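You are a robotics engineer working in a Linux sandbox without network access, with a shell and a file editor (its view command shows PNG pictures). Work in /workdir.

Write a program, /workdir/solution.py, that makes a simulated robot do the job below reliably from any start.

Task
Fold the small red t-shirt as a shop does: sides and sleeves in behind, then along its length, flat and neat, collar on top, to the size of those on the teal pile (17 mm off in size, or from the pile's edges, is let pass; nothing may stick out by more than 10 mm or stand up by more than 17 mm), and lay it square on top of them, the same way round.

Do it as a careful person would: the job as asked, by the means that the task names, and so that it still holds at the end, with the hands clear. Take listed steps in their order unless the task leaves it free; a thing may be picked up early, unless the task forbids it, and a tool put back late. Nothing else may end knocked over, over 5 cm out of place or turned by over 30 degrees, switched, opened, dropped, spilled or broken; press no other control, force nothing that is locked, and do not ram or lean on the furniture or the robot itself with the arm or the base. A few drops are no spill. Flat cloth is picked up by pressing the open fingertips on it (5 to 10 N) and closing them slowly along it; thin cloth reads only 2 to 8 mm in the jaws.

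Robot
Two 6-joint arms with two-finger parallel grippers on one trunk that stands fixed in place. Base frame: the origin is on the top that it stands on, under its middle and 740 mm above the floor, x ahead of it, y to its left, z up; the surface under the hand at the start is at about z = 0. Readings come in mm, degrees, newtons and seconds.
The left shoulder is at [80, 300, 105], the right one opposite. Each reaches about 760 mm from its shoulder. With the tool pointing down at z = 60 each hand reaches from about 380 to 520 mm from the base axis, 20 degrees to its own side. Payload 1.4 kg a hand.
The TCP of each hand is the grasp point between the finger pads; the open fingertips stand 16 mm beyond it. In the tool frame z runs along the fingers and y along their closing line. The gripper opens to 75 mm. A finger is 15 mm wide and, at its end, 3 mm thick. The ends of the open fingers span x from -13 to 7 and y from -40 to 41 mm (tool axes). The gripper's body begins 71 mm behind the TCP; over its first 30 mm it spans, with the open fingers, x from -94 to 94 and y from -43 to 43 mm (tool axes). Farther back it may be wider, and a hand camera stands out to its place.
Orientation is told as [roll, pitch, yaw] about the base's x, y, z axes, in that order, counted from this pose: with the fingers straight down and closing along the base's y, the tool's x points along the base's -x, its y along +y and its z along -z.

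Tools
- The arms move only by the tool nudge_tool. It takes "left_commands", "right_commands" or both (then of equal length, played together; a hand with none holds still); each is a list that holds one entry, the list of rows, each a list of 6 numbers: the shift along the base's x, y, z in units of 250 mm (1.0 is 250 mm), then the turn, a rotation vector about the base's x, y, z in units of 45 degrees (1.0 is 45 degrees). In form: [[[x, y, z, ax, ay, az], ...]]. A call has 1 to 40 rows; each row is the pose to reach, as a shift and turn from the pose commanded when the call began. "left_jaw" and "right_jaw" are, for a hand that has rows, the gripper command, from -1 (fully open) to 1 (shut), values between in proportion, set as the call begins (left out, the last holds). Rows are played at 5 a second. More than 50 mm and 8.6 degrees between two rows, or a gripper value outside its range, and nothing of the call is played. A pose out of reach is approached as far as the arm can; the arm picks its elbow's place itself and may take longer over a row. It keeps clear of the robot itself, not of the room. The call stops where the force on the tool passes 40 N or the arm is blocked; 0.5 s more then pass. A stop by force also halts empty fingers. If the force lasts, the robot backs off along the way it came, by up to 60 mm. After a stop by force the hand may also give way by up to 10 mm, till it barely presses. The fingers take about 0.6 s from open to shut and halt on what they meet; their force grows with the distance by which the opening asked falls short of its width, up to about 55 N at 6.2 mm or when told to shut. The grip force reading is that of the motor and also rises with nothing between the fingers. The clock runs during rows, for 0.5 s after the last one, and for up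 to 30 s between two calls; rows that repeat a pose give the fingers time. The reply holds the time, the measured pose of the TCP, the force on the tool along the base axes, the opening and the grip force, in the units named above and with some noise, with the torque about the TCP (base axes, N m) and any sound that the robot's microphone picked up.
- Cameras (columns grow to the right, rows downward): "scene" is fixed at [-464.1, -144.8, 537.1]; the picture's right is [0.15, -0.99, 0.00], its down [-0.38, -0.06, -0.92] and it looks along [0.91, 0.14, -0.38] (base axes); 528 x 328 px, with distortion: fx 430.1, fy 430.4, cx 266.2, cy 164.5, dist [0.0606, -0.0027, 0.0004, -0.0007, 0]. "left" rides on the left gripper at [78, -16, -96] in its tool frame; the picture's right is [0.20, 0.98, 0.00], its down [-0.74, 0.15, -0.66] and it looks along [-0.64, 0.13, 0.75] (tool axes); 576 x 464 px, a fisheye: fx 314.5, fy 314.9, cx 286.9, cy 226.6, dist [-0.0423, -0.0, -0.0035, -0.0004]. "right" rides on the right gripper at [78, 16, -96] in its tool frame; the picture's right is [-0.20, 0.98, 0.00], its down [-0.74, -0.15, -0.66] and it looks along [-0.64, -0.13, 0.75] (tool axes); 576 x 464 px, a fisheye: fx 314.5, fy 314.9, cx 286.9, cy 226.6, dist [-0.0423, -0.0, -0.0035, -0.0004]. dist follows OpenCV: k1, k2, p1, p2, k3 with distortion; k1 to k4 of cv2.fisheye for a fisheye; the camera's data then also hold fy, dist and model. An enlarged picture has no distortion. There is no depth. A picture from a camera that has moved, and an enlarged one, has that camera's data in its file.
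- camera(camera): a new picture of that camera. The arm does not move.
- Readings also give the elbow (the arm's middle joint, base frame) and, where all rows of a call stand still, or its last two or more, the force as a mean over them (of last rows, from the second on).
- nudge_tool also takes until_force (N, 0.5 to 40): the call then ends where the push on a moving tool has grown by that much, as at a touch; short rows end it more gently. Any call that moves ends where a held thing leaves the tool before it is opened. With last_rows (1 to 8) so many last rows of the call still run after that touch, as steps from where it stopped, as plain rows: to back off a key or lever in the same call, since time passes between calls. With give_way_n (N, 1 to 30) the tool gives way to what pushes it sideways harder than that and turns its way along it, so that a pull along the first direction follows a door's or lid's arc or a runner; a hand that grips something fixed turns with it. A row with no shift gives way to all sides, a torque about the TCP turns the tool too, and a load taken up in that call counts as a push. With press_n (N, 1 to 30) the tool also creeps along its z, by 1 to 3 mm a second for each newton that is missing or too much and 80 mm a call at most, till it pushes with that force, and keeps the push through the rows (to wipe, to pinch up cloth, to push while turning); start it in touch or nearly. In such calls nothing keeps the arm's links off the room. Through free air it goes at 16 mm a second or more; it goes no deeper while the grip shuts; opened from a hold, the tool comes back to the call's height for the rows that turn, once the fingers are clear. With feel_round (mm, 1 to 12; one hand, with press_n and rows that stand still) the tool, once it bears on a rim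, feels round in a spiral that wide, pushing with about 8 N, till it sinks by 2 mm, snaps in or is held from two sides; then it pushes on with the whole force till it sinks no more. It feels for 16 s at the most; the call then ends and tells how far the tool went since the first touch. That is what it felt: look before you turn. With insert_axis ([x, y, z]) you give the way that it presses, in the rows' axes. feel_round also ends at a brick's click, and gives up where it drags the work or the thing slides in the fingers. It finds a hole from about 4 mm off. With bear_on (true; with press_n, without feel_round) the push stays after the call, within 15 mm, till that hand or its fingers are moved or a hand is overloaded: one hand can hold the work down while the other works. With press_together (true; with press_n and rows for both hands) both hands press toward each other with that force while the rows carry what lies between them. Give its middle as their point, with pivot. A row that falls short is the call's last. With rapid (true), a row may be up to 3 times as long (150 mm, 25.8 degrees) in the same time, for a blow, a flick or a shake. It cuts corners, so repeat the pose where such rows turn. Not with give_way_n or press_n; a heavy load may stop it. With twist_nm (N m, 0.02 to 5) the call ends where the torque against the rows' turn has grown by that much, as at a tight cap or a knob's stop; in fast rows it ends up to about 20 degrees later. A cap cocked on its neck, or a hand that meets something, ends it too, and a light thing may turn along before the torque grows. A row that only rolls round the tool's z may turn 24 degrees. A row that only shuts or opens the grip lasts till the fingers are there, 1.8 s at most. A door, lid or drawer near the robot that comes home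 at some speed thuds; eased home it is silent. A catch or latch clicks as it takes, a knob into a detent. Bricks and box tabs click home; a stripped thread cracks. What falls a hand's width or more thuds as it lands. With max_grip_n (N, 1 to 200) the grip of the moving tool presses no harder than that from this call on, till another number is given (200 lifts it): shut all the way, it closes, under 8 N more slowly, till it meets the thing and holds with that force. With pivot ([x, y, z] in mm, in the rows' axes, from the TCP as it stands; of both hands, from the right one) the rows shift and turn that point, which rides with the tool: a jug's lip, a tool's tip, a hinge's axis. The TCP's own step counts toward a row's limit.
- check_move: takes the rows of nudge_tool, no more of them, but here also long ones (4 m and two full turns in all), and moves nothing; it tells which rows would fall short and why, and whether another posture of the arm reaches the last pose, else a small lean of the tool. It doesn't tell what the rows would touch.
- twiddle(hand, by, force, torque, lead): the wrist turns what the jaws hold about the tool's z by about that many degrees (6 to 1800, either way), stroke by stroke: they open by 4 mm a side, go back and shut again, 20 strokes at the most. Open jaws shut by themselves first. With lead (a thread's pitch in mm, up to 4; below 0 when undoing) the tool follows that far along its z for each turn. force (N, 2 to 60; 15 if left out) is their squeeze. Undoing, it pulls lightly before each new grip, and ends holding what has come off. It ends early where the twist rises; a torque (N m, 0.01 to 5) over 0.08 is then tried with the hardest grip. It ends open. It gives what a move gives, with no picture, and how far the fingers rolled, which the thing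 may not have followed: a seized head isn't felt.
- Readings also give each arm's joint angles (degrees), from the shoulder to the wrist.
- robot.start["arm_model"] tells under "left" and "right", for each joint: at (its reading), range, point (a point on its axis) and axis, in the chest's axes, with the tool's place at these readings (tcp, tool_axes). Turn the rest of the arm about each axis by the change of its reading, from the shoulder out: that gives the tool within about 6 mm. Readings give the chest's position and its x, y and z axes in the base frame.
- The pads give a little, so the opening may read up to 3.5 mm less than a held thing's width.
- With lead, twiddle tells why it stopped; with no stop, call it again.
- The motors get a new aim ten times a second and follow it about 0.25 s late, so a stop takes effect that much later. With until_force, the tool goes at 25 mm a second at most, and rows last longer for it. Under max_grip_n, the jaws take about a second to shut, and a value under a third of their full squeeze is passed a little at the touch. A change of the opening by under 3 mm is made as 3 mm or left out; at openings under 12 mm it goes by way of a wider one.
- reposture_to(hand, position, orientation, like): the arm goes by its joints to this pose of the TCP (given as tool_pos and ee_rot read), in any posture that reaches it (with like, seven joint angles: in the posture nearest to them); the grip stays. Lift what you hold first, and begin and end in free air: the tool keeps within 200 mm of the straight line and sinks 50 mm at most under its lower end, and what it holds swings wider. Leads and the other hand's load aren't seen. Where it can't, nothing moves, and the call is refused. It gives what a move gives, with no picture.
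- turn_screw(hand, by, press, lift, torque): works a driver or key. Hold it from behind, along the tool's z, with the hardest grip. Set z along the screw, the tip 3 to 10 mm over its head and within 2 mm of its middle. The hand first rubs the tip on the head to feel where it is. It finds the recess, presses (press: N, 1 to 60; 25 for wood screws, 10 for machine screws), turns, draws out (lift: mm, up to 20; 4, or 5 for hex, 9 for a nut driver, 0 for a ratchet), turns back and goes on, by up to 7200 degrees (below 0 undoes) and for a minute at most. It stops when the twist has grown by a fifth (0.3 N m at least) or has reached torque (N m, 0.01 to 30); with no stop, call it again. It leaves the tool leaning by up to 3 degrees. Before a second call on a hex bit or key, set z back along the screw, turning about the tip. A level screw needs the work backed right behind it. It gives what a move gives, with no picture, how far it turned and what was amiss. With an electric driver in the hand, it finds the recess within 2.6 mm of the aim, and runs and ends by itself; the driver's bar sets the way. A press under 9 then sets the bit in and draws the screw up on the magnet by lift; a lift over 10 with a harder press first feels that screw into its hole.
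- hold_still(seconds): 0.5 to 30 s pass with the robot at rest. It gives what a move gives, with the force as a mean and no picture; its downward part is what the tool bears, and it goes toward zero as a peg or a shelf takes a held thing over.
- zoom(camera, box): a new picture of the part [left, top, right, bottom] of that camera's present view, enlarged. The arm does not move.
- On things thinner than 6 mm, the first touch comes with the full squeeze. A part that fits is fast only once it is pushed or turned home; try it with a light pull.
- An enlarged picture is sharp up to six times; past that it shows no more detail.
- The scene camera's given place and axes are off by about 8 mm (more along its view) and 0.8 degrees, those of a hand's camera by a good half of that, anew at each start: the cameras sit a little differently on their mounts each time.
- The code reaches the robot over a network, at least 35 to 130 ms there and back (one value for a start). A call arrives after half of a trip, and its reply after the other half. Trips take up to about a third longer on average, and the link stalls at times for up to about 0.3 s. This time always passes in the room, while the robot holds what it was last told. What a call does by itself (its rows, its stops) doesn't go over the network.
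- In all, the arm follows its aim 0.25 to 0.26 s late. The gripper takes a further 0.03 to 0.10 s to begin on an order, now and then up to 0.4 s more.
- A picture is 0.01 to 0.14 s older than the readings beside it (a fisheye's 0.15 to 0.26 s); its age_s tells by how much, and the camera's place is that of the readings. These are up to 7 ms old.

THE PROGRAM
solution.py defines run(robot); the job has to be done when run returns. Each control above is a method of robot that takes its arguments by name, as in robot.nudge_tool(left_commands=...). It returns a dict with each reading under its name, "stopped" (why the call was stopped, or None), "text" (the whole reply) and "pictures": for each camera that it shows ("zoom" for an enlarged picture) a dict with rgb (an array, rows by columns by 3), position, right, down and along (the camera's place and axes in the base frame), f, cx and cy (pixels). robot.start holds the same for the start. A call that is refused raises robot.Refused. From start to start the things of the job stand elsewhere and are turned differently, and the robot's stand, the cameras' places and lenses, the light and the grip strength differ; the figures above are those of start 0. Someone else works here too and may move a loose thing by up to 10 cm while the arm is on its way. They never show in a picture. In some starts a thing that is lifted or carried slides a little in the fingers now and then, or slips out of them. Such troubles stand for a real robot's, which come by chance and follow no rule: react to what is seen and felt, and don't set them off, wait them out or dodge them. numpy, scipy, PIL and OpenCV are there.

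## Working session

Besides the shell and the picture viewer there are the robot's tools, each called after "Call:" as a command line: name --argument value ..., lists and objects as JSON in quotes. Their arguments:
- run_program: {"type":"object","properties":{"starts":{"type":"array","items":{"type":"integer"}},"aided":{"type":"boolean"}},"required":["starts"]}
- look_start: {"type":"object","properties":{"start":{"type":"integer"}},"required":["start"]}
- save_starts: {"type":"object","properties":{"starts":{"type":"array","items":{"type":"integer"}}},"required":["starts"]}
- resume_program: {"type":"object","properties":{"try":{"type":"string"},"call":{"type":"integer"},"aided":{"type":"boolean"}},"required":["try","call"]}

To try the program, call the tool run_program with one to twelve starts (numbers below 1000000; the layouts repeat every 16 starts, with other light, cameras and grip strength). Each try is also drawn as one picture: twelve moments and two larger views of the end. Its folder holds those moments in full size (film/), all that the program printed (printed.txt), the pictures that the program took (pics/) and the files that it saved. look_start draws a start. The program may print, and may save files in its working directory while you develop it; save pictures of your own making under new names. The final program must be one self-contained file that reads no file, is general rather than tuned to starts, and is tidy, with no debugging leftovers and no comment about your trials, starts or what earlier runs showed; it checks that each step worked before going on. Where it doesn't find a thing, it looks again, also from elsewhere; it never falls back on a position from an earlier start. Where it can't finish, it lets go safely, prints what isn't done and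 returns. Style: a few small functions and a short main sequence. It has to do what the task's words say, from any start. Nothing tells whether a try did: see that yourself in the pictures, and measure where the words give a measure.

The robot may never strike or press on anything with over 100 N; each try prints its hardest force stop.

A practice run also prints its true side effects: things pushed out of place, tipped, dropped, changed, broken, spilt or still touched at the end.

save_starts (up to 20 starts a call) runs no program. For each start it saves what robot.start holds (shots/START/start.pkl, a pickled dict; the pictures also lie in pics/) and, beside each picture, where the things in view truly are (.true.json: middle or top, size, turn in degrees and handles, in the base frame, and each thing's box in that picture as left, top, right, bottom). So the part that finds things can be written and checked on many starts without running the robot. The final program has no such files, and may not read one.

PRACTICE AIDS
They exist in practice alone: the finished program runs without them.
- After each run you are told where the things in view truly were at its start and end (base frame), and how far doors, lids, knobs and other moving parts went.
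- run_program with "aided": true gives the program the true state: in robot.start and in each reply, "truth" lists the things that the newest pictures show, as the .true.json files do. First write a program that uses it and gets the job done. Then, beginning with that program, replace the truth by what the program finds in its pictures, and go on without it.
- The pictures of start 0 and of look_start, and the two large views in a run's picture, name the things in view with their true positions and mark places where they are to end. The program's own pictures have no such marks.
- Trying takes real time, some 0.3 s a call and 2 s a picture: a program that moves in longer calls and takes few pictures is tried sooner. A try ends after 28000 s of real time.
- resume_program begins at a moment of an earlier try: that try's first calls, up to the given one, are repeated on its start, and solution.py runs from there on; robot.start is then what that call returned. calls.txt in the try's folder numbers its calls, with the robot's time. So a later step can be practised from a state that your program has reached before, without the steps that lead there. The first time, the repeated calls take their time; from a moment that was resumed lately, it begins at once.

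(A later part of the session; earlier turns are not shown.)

```bash
cd /workdir && cat src/h_fold.py && cat src/f_things.py
```

```text
# ---------------------------------------------------------------- folding the sides in

HEM_AT = 76    # the x to which the hem is drawn, so that the shoulders lie on the table
HEM_WIDTH, CHEST_WIDTH = 180, 168    # between the lines along which the sides are folded
STRIP = 435, 186


def turn_over(rig, hand, spot, out, goal, opening, height):
    """Pinch the edge at this spot, which faces this heading, carry it over in an arc to this height above the goal, and let go."""
    inward = (4 - opening / 2) * along(out)
    pinch(rig, {hand: grip_at(rig, hand, spot + inward, out, tilt=6 * along(out))}, opening)
    start, (yaw, *tilt) = rig.place(hand)[:2], rig.aim[hand]
    way = goal - start + (opening / 2 - 12) * along(out)
    path = [(*start + way * (1 - np.cos(np.pi * k)) / 2, TOUCH + height * k + 0.35 * np.linalg.norm(way) * np.sin(np.pi * k),
             yaw, *tilt + 41 * k * unit(way)) for k in np.linspace(0, 1, 9)[1:]]
    rig.carry({hand: path}, step=32)
    rig.carry({hand: path[-1:]})
    check_hold(rig, [hand])
    let_go(rig, [hand], 28, at(35 * unit(way), 18))


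def fold_corner(rig, frame, side, deeper):
    """Fold this side in near the hem."""
    out = frame.angle + 90 * side
    spot = overview(rig, 5).edge(frame(60, 100 * side), out)
    u, v = frame.local(spot)
    note("   CORNER", "spot", I([u, v]))
    if abs(side * v - HALF[0, 1]) > 25:
        raise Failed("the shirt has shifted")
    turn_over(rig, HANDS[side < 0], spot, out, frame(u, side * HEM_WIDTH - v), 28 + 2 * deeper, 14)


def fold_sleeve(rig, frame, side, deeper):
    """Fold this side in by its sleeve. The right one comes to lie on the left one, a little nearer to the collar."""
    out, (level, height) = frame.angle + 105 * side, (302, 14) if side > 0 else (317, 20)
    spot = overview(rig, 5).edge(frame(level, 130 * side), out)
    u, v = frame.local(spot)
    note("   SLEEVE", "spot", I([u, v]))
    turn_over(rig, HANDS[side < 0], spot, out, frame(u + 19, side * (CHEST_WIDTH - max(abs(v), 185))), 28 + 2 * deeper, height)


def pinch_end(rig, opening, deeper):
    """Pinch both corners of the folded cloth's far end. Returns its frame and length, the hands' place in that, and half their distance."""
    shirt = overview(rig, 8)
    (frame, length), grips = shirt.axis(), {}
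    u, v = frame.local(shirt.points).T
    note("   STRIP", I([np.ptp(u), np.ptp(v)]), I(frame.origin), round(frame.angle), "edges", *[I([v[abs(u - a) < 3].max(), v[abs(u - a) < 3].min()]) for a in np.linspace(u.min() + 25, u.max() - 45, 6)])
    for hand in HANDS:
        s = SIDE[hand]
        v = s * max(s * frame.local(shirt.edge(frame(length - 50, 0), frame.angle + 90 * s))[1] - 13 - deeper, 72)
        u = frame.local(shirt.edge(frame(length - 80, v - 8 * s), frame.angle))[0] - opening / 2 + 7 - deeper
        grips[hand] = np.r_[frame(u, v), TOUCH, frame.angle - 90 * s, frame.axes @ [6, 25 * s]]
    pinch(rig, grips, opening + deeper, 6)
    left, right = (frame.local(rig.place(hand)) for hand in HANDS)
    return frame, length, (left + right) / 2, (left - right)[1] / 2


def sweep(rig, frame, half, legs, step=32):
    """Carry both hands, half their distance to either side of the frame's u axis, through these (u, z, lean toward u)."""
    rig.carry({hand: [(*frame(u, SIDE[hand] * max(half, 74)), z, frame.angle - 90 * SIDE[hand], *frame.axes @ [lean, 25 * SIDE[hand]]) for u, z, lean in legs]
               for hand in HANDS}, step=step)
    check_hold(rig, HANDS)


def draw_in(rig):
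    """Slide the folded strip toward the robot under the open fingertips."""
    for tries in range(5):
        hem, length = overview(rig, 8).axis()
        note("   STRIP hem", I([*hem.origin, hem.angle]), round(length))
        if hem.origin[0] < HEM_AT + 11 + 4 * tries:
            return
        start, end, pose = hem(105, 0), (HEM_AT + 105 - 16, 0), (0, -8, 0)
        rig.withdraw(["right"])
        rig.go({"left": [(*start, z, *pose) for z in (170, 110, 70)]}, jaws=OPEN)
        rig.carry({"left": [(*start, TOUCH + 16, *pose)]}, step=30)
        press(rig, ["left"], 4)
        rig.carry({"left": [(*end, rig.place("left")[2], *pose)]}, step=15, press_n=4)
        rig.carry({"left": [(*rig.place("left")[:2], z, *pose) for z in (70, 170)]})
    raise Failed("the shirt would not slide")


def check_size(photos, z, size, slack):
    """Fail unless the folded cloth is about this long and wide, and fills its outline."""
    shirt = Shirt(photos, z)
    found = np.ptp(shirt.axis()[0].local(shirt.points), axis=0)
    note("   PACK size", I(found), round(4 * len(shirt.points) / found.prod(), 2))
    if np.any(np.abs(found - size) > slack) or 4 * len(shirt.points) < 0.75 * found.prod():
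        raise Failed(f"the folded shirt measures {found[0]:.0f} by {found[1]:.0f} mm")


def fold_sides(rig):
    frame = fit_outline(overview(rig).mask)[1]
    for side in 1, -1:
        insist(fold_corner, rig, frame, side)
        insist(fold_sleeve, rig, frame, side)
    draw_in(rig)
    check_size(close_look(rig), 12, STRIP, (35, 22))


# ---------------------------------------------------------------- onto the pile

def fold_across(rig, deeper):
    """Lift the strip by its shoulders and turn its upper part over the lower one, toward the robot."""
    strip, _, (start, _), half = pinch_end(rig, 40, deeper)
    start = max(start, 510 - strip.origin[0])
    end = start - 2 * (PILE[0] - 17)
    for legs in ([(start, TOUCH + 20, 0), (start - 8, 70, 0), (start - 45, 135, -5)], [(start - 110, 138, -10)],
                 [(start - 220, 128, -10)], [(end + 64, 95, -8)], [(end, 56, -2)], [(end, 46, -2)]):
        sweep(rig, strip, half + 8, legs)
    let_go(rig, HANDS, 28, np.array([-6, 0, 35]))


def draw_onto(rig, pile, deeper):
    """Take the folded shirt by its fold and draw it up onto the pile, which stands just beyond and may be dragged along a little."""
    pack, length, (start, aside), half = pinch_end(rig, 36, deeper)
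    lane, end, lift = Frame(pile(0, aside), pile.angle), start - length / 2 - 6, PILE_TOP + 62
    sweep(rig, pack, half + 6, [(start - 5, 60, 0), (start, lift, 0)], 25)
    for legs in [(-80, lift, 0), (0, lift, 0)], [(end - 22, PILE_TOP + 48, 0)]:
        sweep(rig, lane, half + 6, legs, 22)
    for z in 36, 30, 30:
        sweep(rig, lane, half + 6, [(end + dragged([rig.photo(hand) for hand in HANDS], pile), PILE_TOP + z, 0)], 22)
    let_go(rig, HANDS, 30, at(8 * along(pile.angle), 34))


def close_look(rig):
    return [photo for q in ([12, *ABOVE], [3, *ABOVE], [0, *FARTHER]) for photo in rig.look({hand: q for hand in HANDS})]


def lumps(photos, floor, limit):
    """The spots at which the shirt stands up by more than the limit from the rest of it, highest first."""
    shirt, found = Shirt(photos, floor + 20), []
    centre, size = (shirt.points.min(0) + shirt.points.max(0)) / 2, np.ptp(shirt.points, axis=0)
    points = grid(centre, size, 0)[..., :2]
    height = heights(photos, centre, size, floor + np.arange(0, 72, 1.5)) - floor
    cells = np.round((points - TABLE[0, 0, :2]) / 2).astype(int)
    height = cv2.morphologyEx(height * (depth_in(shirt.mask)[cells[..., 0], cells[..., 1]] > 16), cv2.MORPH_OPEN, np.ones((5, 5)))
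    note("   PACK", I(centre), I(size), "height", I(np.percentile(height[height > 0], [10, 50, 90, 99, 100])))
    limit += np.median(height[height > 0])
    while height.max() > limit:
        found.append(points[np.unravel_index(height.argmax(), height.shape)])
        height[np.linalg.norm(points - found[-1], axis=-1) < 42] = 0
    return found


def pat(rig, spots, floor):
    """Press the cloth flat at these spots."""
    for hand in HANDS:
        stops = [np.r_[max(x, 122), y, 0, heading(at([x, y], 0) - base(hand)) - 20 * SIDE[hand]]
                 for x, y in spots if HANDS[bool(y < 0)] == hand and x < 495]
        if not stops:
            continue
        rig.withdraw([other(hand)])
        rig.go({hand: [raised(hand, stops[0], 190)]}, jaws=30)
        for stop in stops:
            rig.carry({hand: [np.r_[stop[:2], floor + z, stop[3]] for z in (85, 36)]})
            rig.stay([hand], rows=4, press_n=8)
            rig.carry({hand: [np.r_[stop[:2], floor + 85, stop[3]]]})
        rig.carry({hand: [raised(hand, stops[-1], 190)]})


def flatten(rig, floor, limit, rounds):
    """Pat down what stands up by more than the limit."""
    for _ in range(rounds):
        spots = lumps(close_look(rig), floor, limit)
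        if not spots:
            return
        pat(rig, spots[:5], floor)


def stack(rig, pile):
    """Bring the pile up to the folded shirt, and lay that on top."""
    pack, length = overview(rig, 18).axis()
    goal = Frame(pack(length + 36 + PILE[0] / 2, 0), pack.angle)
    note("   GOAL", I([*goal.origin, goal.angle]))
    if goal.origin[0] > 475:
        raise Failed("the folded shirt leaves no room for the pile")
    move_pile(rig, find_pile, pile, goal, 20, 6)
    pile = find_pile(close_look(rig))
    if not pile:
        raise Failed("the pile is not in view")
    insist(draw_onto, rig, pile)
    flatten(rig, PILE_TOP, 8, 2)
    check_size(close_look(rig), PILE_TOP + 14, PILE, 17)


# ---------------------------------------------------------------- moving basket and pile

UNLOADING, PARKING = Frame((232, -268), 0), Frame((232, -326), 0)
BEND = 5    # a pushed pile turns by a degree in so many mm


def slide_basket(rig, basket, goal):
    """Take the basket by its right wall and slide it to the goal frame."""
    grip, end = (frame(0, 4 - BASKET[1] / 2) for frame in (basket, goal))
    rig.go({"right": [(*grip, z, basket.angle) for z in (190, 140)]}, jaws=52)
    rig.carry({"right": [(*grip, RIM - 12, basket.angle)]}, step=30)
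    rig.stay(["right"], jaws=0)
    if rig.holds("right"):
        for _ in range(2):
            rig.carry({"right": [(*end, RIM - 12, goal.angle)]}, step=25)
    rig.stay(["right"], jaws=44)
    rig.carry({"right": [(*rig.place("right")[:2], 190, *rig.aim["right"])]})


def move_basket(rig, near, goal):
    """Bring the basket to the goal frame. Returns where it stood."""
    home = basket = rig.search("right", near, find_basket)
    for tries in range(5):
        if basket.near(goal, 13 + 5 * tries, 6 + 3 * tries):
            return home
        if not basket.near(goal, 45, 20):
            home = basket
        try:
            slide_basket(rig, basket, goal)
        except Failed:
            let_go(rig, ["right"])
        basket = rig.search("right", goal.origin, find_basket)
    raise Failed("the basket would not move")


def push_pile(rig, pile, side, goal):
    """Push the pile toward its heading plus side, along an arc, as near to the goal frame as one push gets it.

    The open fingertips go just above the table, to meet the lowest shirt, with their steep camera side ahead where the wrist allows.
    """
    hand = HANDS[bool(side > 0 and pile.origin[1] < 100)]
    way, start = goal.origin - pile.origin, pile.angle + side
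    twist = np.clip(wrap(goal.angle - pile.angle), -np.linalg.norm(way) / BEND, np.linalg.norm(way) / BEND)
    length = way @ along(start + twist / 2)
    course = [Frame(pile.origin + done * length * along(start + done * twist / 2), start + done * twist)
              for done in np.linspace(0, 1, int(length // 18) + 2)]
    spots = [now(-PILE[side // 90 % 2] / 2 - 5, -225 * twist / np.linalg.norm(way)) for now in course]
    outs = np.array([heading(at(spot, 0) - base(hand)) for spot in spots])
    rolls, tilts = wrap(np.array([now.angle for now in course]) + 180 - outs), (0, 7, -7, 14, -14)
    if hand == "right":
        rolls = np.clip(rolls % 360 - 360, -115, 0)
    elif np.abs(rolls[:3]).max() > 119:
        rolls, tilts = wrap(rolls + 180), (22, 15, 8, 0)
    count = np.cumprod(np.abs(rolls) < 122).sum()

    def stop(spot, yaw, now):
        z = TOUCH + np.interp(np.linalg.norm(spot - base(hand)[:2]), (240, 320, 400), (10, 6, 4))
        return rig.best(hand, [np.r_[spot, z, yaw, -tilt * along(now.angle)] for tilt in tilts], lambda _, R: max(abs(R[2, 1]), 0.07))

    stops = list(map(stop, spots[:count], outs + rolls, course))
    behind = [stop(spots[0] - back * along(start), stops[0][3], course[0]) for back in (46, 32, 16)]
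    note("   PUSH", side, I([*pile.origin, pile.angle]), "to", I([*course[count - 1].origin, wrap(course[count - 1].angle - side)]), "roll", I([rolls[0], rolls[count - 1]]), "tilts", I([-s[4:] @ along(p.angle) for s, p in zip(stops, course)][::4]))
    rig.withdraw([other(hand)])
    rig.go({hand: [raised(hand, behind[0], 190), raised(hand, behind[0], 100)]}, jaws=OPEN)
    rig.carry({hand: [raised(hand, behind[0], behind[0][2] + 6)]}, step=25)
    with suppress(Failed):
        limit = behind[0][2] + 18
        for leg in [behind[1:]] + [stops[k:k + 3] for k in range(0, count, 3)]:
            if rig.place(hand)[2] > limit:
                note("   PUSH rides up")
                break
            rig.go({hand: leg})
            limit = leg[-1][2] + 7
    here = rig.place(hand)
    back = np.r_[here[:2] - 45 * along(course[count - 1].angle), max(here[2] + 8, TOUCH + 14), rig.aim[hand]]
    with suppress(Failed):
        rig.carry({hand: [back]}, step=25)
    rig.carry({hand: [raised(hand, back, 100), raised(hand, back, 190)]})
    return here[:2] + 100 * along(course[count - 1].angle)


def next_push(pile, goal, distance):
    """The side and the aim of the next push. Long ways along y take an S-bend, in a lane that is clear of the left arm's base."""
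    x, y = pile.origin
    lane = x + (y - 380) * np.tan(np.radians(pile.angle))
    if y > 400 and goal.origin[1] < 200 and lane + 0.6 * max(y - 520, 0) < 325:
        return 0, Frame(pile(max(385 - max(x, lane), 40), 0), 10)
    if y > goal.origin[1] + 220:
        goal = Frame(goal(0, 110), goal.angle)
    if goal.origin[1] > y + 70 and goal.angle < 6 and goal.origin[0] < 320:
        goal = Frame(goal(345 - goal.origin[0], 0), max(goal.angle, -3))
    way, (ahead, left) = goal.origin - pile.origin, pile.local(goal.origin)
    if y < 100 and (way[1] > 40 or abs(ahead) > max(distance, 1.5 * abs(left))):
        return 90, Frame((x - 20, 145), 17)
    if abs(ahead) > max(distance, 1.5 * abs(left)):
        return 180 * int(ahead < 0), goal
    side, length = int(90 * np.sign(left)), np.linalg.norm(way)
    if length < 150:
        return side, goal
    middle = np.clip(2 * wrap(heading(way) - side) - (pile.angle + goal.angle) / 2, -20, 32)
    middle = goal.angle + np.clip(middle - goal.angle, -length / 2 / BEND, length / 2 / BEND)
    return side, Frame(pile.origin + length / 2 * along(side + (pile.angle + middle) / 2), middle)


def move_pile(rig, find, pile, goal, distance, angle, aim=None):
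    """Push the pile, toward aim if that is given, till it is this near to the goal frame. Returns where it is."""
    for _ in range(10):
        side, stage = next_push(pile, aim or goal, 0.6 * distance)
        if pile.near(goal, distance, angle) or (stage.origin - pile.origin) @ along(pile.angle + side) < 8:
            break
        pile = rig.search("left", push_pile(rig, pile, side, stage), find)
    if not pile.near(goal, distance + 13, angle + 4):
        raise Failed("the pile would not move")
    return pile


def clear_pile(rig):
    """Push the pile to the left if it is in the way of the spread shirt. Returns where it stood and where it is."""
    pile = rig.search("left", (290, 500), find_pile)
    if pile.origin[1] > 420:
        return pile, pile
    return pile, rig.search("left", push_pile(rig, pile, 90, Frame(pile(0, 465 - pile.origin[1]), 0)), find_pile)


def return_pile(rig, home):
    """Square the pile up from its far end and push it back to where it stood, turned a little the way that suits the wrist."""
    pile = rig.search("left", (440, 0), find_stack)
    if pile.origin[1] < 100:
        pile = rig.search("left", push_pile(rig, pile, *next_push(pile, home, 0)), find_stack)
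        pile = rig.search("left", push_pile(rig, pile, 180, Frame(pile(-45, 0), pile.angle)), find_stack)
    move_pile(rig, find_stack, pile, home, 25, 21, Frame(home.origin, home.angle + np.clip(20 - home.angle, -12, 14)))
```

View /workdir/runs/039_start132/film.png

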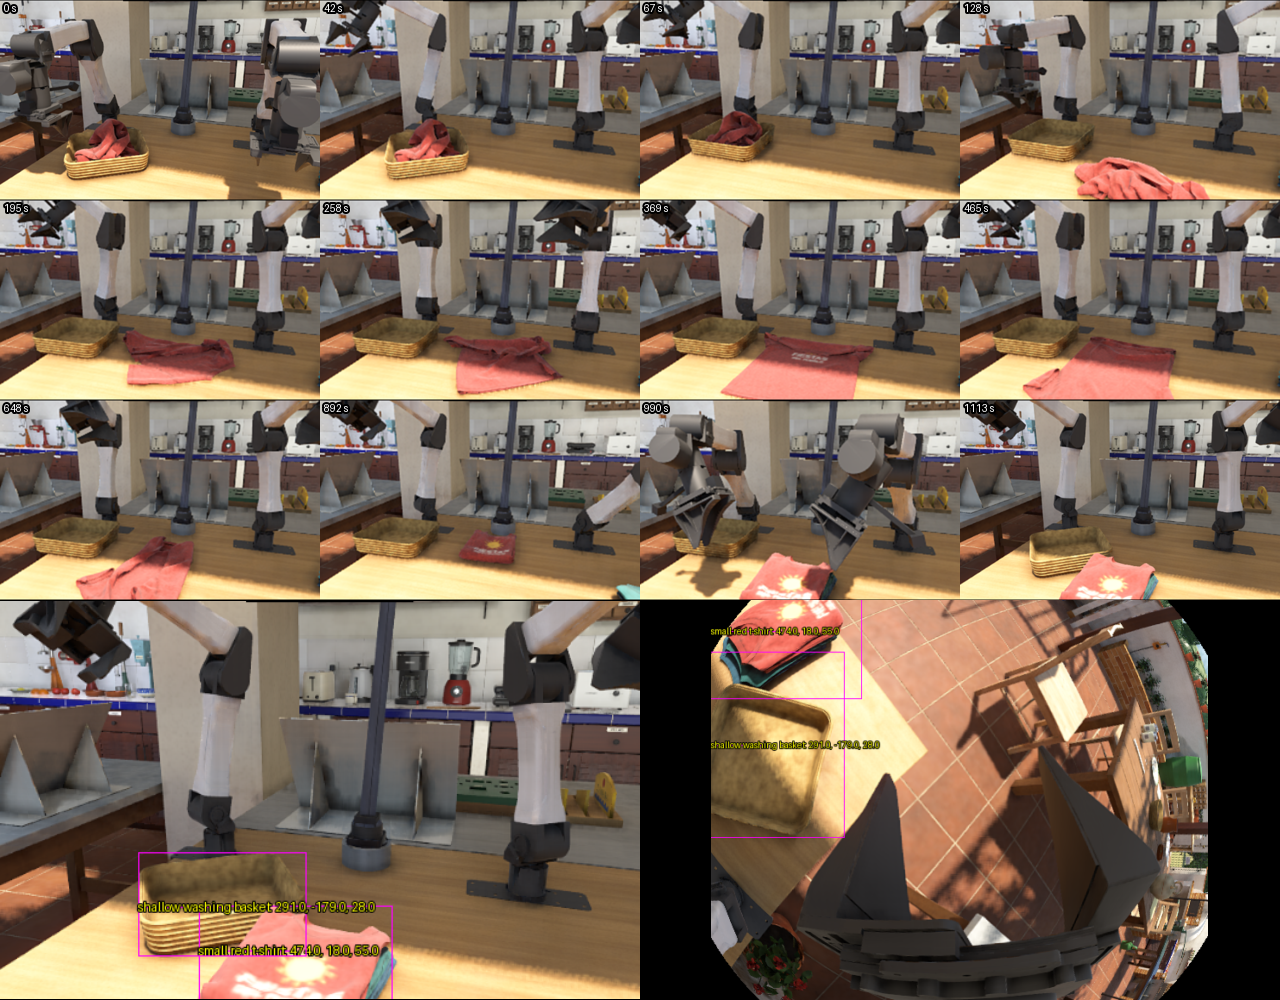

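```bash
cd /workdir && cat src/c_find.py; for s in 132 137 142; do ls runs/039_start$s/pics | tail -24 | tr '\n' ' '; echo; done
```

```text
# ---------------------------------------------------------------- basket and pile

BASKET, RIM, RIM_CONTRAST = np.array([215.0, 233.0]), 55, 0.08
PILE, PILE_TOP = np.array([223.0, 185.0]), 42


class Frame:
    """Level axes: u along a heading from an origin, v to its left."""

    def __init__(self, origin, angle):
        self.origin, self.angle, self.axes = np.array(origin, float), wrap(angle), turn(Z, angle)[:2, :2]

    def __call__(self, u, v):
        return self.origin + self.axes @ [u, v]

    def local(self, points):
        return (points[..., :2] - self.origin) @ self.axes

    def near(self, other, distance, angle):
        return np.linalg.norm(self.origin - other.origin) < distance and abs(wrap(self.angle - other.angle)) < angle


def find_basket(photos):
    """The frame of the rim, a thin light ridge on all four sides; None if it is not in view."""
    points, total, count = grid((320, -200), (700, 820), RIM), 0, 1e-6
    for photo in photos:
        rgb, clear = photo.sample(points)
        clear &= ~is_red(rgb) & (unit(photo.eye - points)[..., 2] > 0.7)
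        light = np.log(rgb.sum(-1) + 30) * clear
        total += clear * np.clip(light - cv2.GaussianBlur(light, (0, 0), 3) / (cv2.GaussianBlur(clear * 1.0, (0, 0), 3) + 1e-6), -0.1, 0.1)
        count += clear
    relief, local, best = (total / count).astype(np.float32), grid((0, 0), (322, 322), 0)[..., :2] + 1, (RIM_CONTRAST / len(photos), None)
    for yaw in range(-44, 45, 2):
        u, v = np.moveaxis(Frame((0, 0), yaw).local(local), -1, 0)
        walls = []
        for out, aside, size in (u, v, BASKET[0]), (-u, v, BASKET[0]), (v, u, BASKET[1]), (-v, u, BASKET[1]):
            depth = np.where(np.abs(aside) < 88, size / 2 - out, -99)
            band = np.exp(-(depth / 3.5) ** 2) - np.exp(-((np.abs(depth) - 10) / 7) ** 2) / 4
            walls.append(cv2.matchTemplate(relief, band.astype(np.float32), cv2.TM_CCORR) / band[band > 0].sum())
        fit = np.average(np.sort(walls, axis=0), axis=0, weights=(3, 3, 1, 1))
        r, c = np.unravel_index(fit.argmax(), fit.shape)
        if fit[r, c] > best[0]:
            best = fit[r, c], Frame(points[r + 80, c + 80, :2], yaw)
    note("   BASKET", round(float(best[0]), 3), best[1] and I([*best[1].origin, best[1].angle]))
    return best[1]


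def find_pile(photos, test=is_teal, z=PILE_TOP - 10):
    """The frame of the pile, with u from its collar to its fold; None if it is not in full view."""
    points = grid((320, 320), (700, 1100), z)
    top = patch(vote(photos, points, test))
    if not top.any():
        return None
    centre, size, yaw = cv2.minAreaRect(points[top][:, :2].astype(np.float32))
    note("   PILE", I(centre), round((yaw + 40) % 90 - 40), I(size))
    if np.abs(np.sort(size)[::-1] - PILE).max() > 35:
        return None
    return Frame(centre, (yaw + 40) % 90 - 40)


def find_stack(photos):
    """The same where the red shirt may lie on top."""
    return find_pile(photos, lambda rgb: is_teal(rgb) | is_red(rgb), PILE_TOP + 10) or find_pile(photos)


def dragged(photos, pile):
    """How far the pile's top shirt lies ahead of this frame, by its fold as the hands see it while they hold the red one."""
    points, shifts = grid(pile(PILE[0] / 2, 0), (150, 240), PILE_TOP - 10), []
    for photo in photos:
        u, v = pile.local(points[patch(is_teal(photo.sample(points)[0]))]).T
        u = u[np.abs(SIDE[photo.hand] * v - 65) < 15]
        if len(u) > 20:
            shifts.append(u.max() + 3 - PILE[0] / 2)
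    note("   PILE dragged", I(shifts))
    shifts = [shift for shift in shifts if shift > -8]
    return np.clip(np.mean(shifts), 0, 45) if shifts else 0


# ---------------------------------------------------------------- the shirt's outline

VIEW = (350, 40), (640, 1080)
TABLE = grid(*VIEW, 0)
HALF = np.array([(0, 160), (266, 160), (255, 180), (362, 205), (405, 122), (430, 55), (418, 0)], float)
OUTLINE = np.vstack([HALF, HALF[-2::-1] * [1, -1]])    # u from the hem to the collar, v to the left of that
BODY = 240    # the u at which the sleeves begin


class Shirt:
    """The red cloth as these pictures show it at this height."""

    def __init__(self, photos, z=4):
        red = vote(photos, grid(*VIEW, z), is_red)
        self.mask = patch(red)
        self.points = TABLE[self.mask][:, :2]
        self.shows_print = np.count_nonzero(cv2.erode(self.mask.astype(np.uint8), np.ones((7, 7))) & ~red) > 150

    def tip(self, far):
        """The spot at which to pinch the tip where far is greatest, and the heading in which that tip points."""
        tip = self.points[far.argmax()]
        away = np.linalg.norm(self.points - tip, axis=1)
        return self.points[away < 32].mean(0), heading(tip - self.points[away < 70].mean(0))

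    def flap(self):
        """The tip that sticks out farthest from the bulk of the cloth."""
        depth = depth_in(self.mask)
        return self.tip(-depth_in(depth >= min(44, 0.7 * depth.max()))[self.mask])

    def edge(self, start, angle):
        """The point where the cloth ends on the way from start along this heading."""
        u, v = Frame(start, angle).local(self.points).T
        return start + along(angle) * (u[np.abs(v) < 5].max(initial=0) + 1)

    def corner(self, hem, side):
        """The hem's corner on this side of its frame."""
        u, v = hem.local(self.points).T
        return self.points[(side * v - u - 99 * (u > 70)).argmax()]

    def axis(self):
        """The frame that runs from the folded cloth's near end along its middle, and the cloth's length."""
        x = self.points[:, 0]
        inner = self.points[np.abs(x - x.mean()) < 0.35 * np.ptp(x)]
        frame = Frame(inner.mean(0), heading([1, np.polyfit(*inner.T, 1)[0]]))
        u = frame.local(self.points)[:, 0]
        return Frame(frame(u.min(), 0), frame.angle), np.ptp(u)

    def hem(self):
        """The frame of the far end, with u toward the robot, if that is straight and square like the hem; else None."""
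        left, right = (self.points[(self.points @ along(bearing)).argmax()] for bearing in (45, -45))
        frame, half = Frame((left + right) / 2, heading(left - right) + 90), np.linalg.norm(left - right) / 2
        u, v = frame.local(self.points).T
        beside = np.count_nonzero((u < 130) & (np.abs(v) > half))
        square = 105 < half < 172 and u.min() > -25 and beside < 540
        return frame if square and abs(frame.angle) > 145 and frame.origin[0] > 340 else None


def depth_in(mask, step=2.0):
    """How far each cell lies inside the mask; below zero outside it."""
    inside, outside = (cv2.distanceTransform(m.astype(np.uint8), cv2.DIST_L2, 5) for m in (mask, ~mask))
    return step * np.where(mask, inside - 0.5, 0.5 - outside)


def shape_depth(points, frame):
    """How far each of a grid's points lies inside the flat shirt in this frame."""
    corners = (OUTLINE @ frame.axes.T + frame.origin - points[0, 0, :2]) / (points[1, 0, 0] - points[0, 0, 0])
    mask = cv2.fillPoly(np.zeros(points.shape[:2], np.uint8), [np.round(16 * corners[:, ::-1]).astype(np.int32)], 1, shift=4)
    return depth_in(mask > 0, points[1, 0, 0] - points[0, 0, 0])


def fit_outline(mask, up_to=np.inf):
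    """How well (up to 1) the flat shirt's outline, up to this u, can follow the mask's edge, and the frame in which it does."""
    points = grid((2, 2), (964, 964), 0, 4.0)
    image = np.pad(cv2.resize(mask.astype(np.float32), None, fx=0.5, fy=0.5, interpolation=cv2.INTER_AREA), 120)

    def trial(angle):
        frame = Frame((0, 0), angle)
        depth = shape_depth(points, frame)
        edge = depth * np.exp(-(depth / 12) ** 2) * (frame.local(points)[..., 0] < up_to)
        fit = cv2.matchTemplate(image, edge.astype(np.float32), cv2.TM_CCORR) / edge[edge > 0].sum()
        r, c = np.unravel_index(fit.argmax(), fit.shape)
        return fit[r, c], Frame(TABLE[0, 0, :2] + [4 * r + 1, 4 * c + 1], angle)

    best = max(map(trial, range(-18, 19, 6)), key=lambda t: t[0])
    return max(map(trial, best[1].angle + np.arange(-4, 4.1, 0.5)), key=lambda t: t[0])


def heights(photos, centre, size, levels):
    """The height of the cloth over a grid: the level at which its weave looks alike in all pictures."""
    likeness = []
    for z in levels:
        weaves = []
        for photo in photos:
            rgb, clear = photo.sample(grid(centre, size, z))
            light = np.log(rgb.sum(-1) + 20)
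            weave = cv2.GaussianBlur(light, (0, 0), 0.5) - cv2.GaussianBlur(light, (0, 0), 2.5)
            weaves.append(clear * weave / np.sqrt(cv2.GaussianBlur(weave ** 2, (0, 0), 2) + 2e-5))
        likeness.append(cv2.GaussianBlur(sum(weaves) ** 2 - sum(weave ** 2 for weave in weaves), (0, 0), 4))
    return cv2.medianBlur(levels[np.argmax(likeness, 0)].astype(np.float32), 5)
663_left.json 663_left.png 665_left.json 665_left.png 667_left.json 667_left.png 669_left.json 669_left.png 671_left.json 671_left.png 673_left.json 673_left.png 676_right.json 676_right.png 678_right.json 678_right.png 680_right.json 680_right.png 690_right.json 690_right.png 692_right.json 692_right.png 694_right.json 694_right.png 
484_left.json 484_left.png 486_left.json 486_left.png 488_left.json 488_left.png 490_left.json 490_left.png 492_left.json 492_left.png 494_left.json 494_left.png 497_right.json 497_right.png 499_right.json 499_right.png 501_right.json 501_right.png 511_right.json 511_right.png 513_right.json 513_right.png 515_right.json 515_right.png 
863_left.json 863_left.png 865_left.json 865_left.png 867_left.json 867_left.png 869_left.json 869_left.png 871_left.json 871_left.png 873_left.json 873_left.png 876_right.json 876_right.png 878_right.json 878_right.png 880_right.json 880_right.png 889_right.json 889_right.png 891_right.json 891_right.png 893_right.json 893_right.png 
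```

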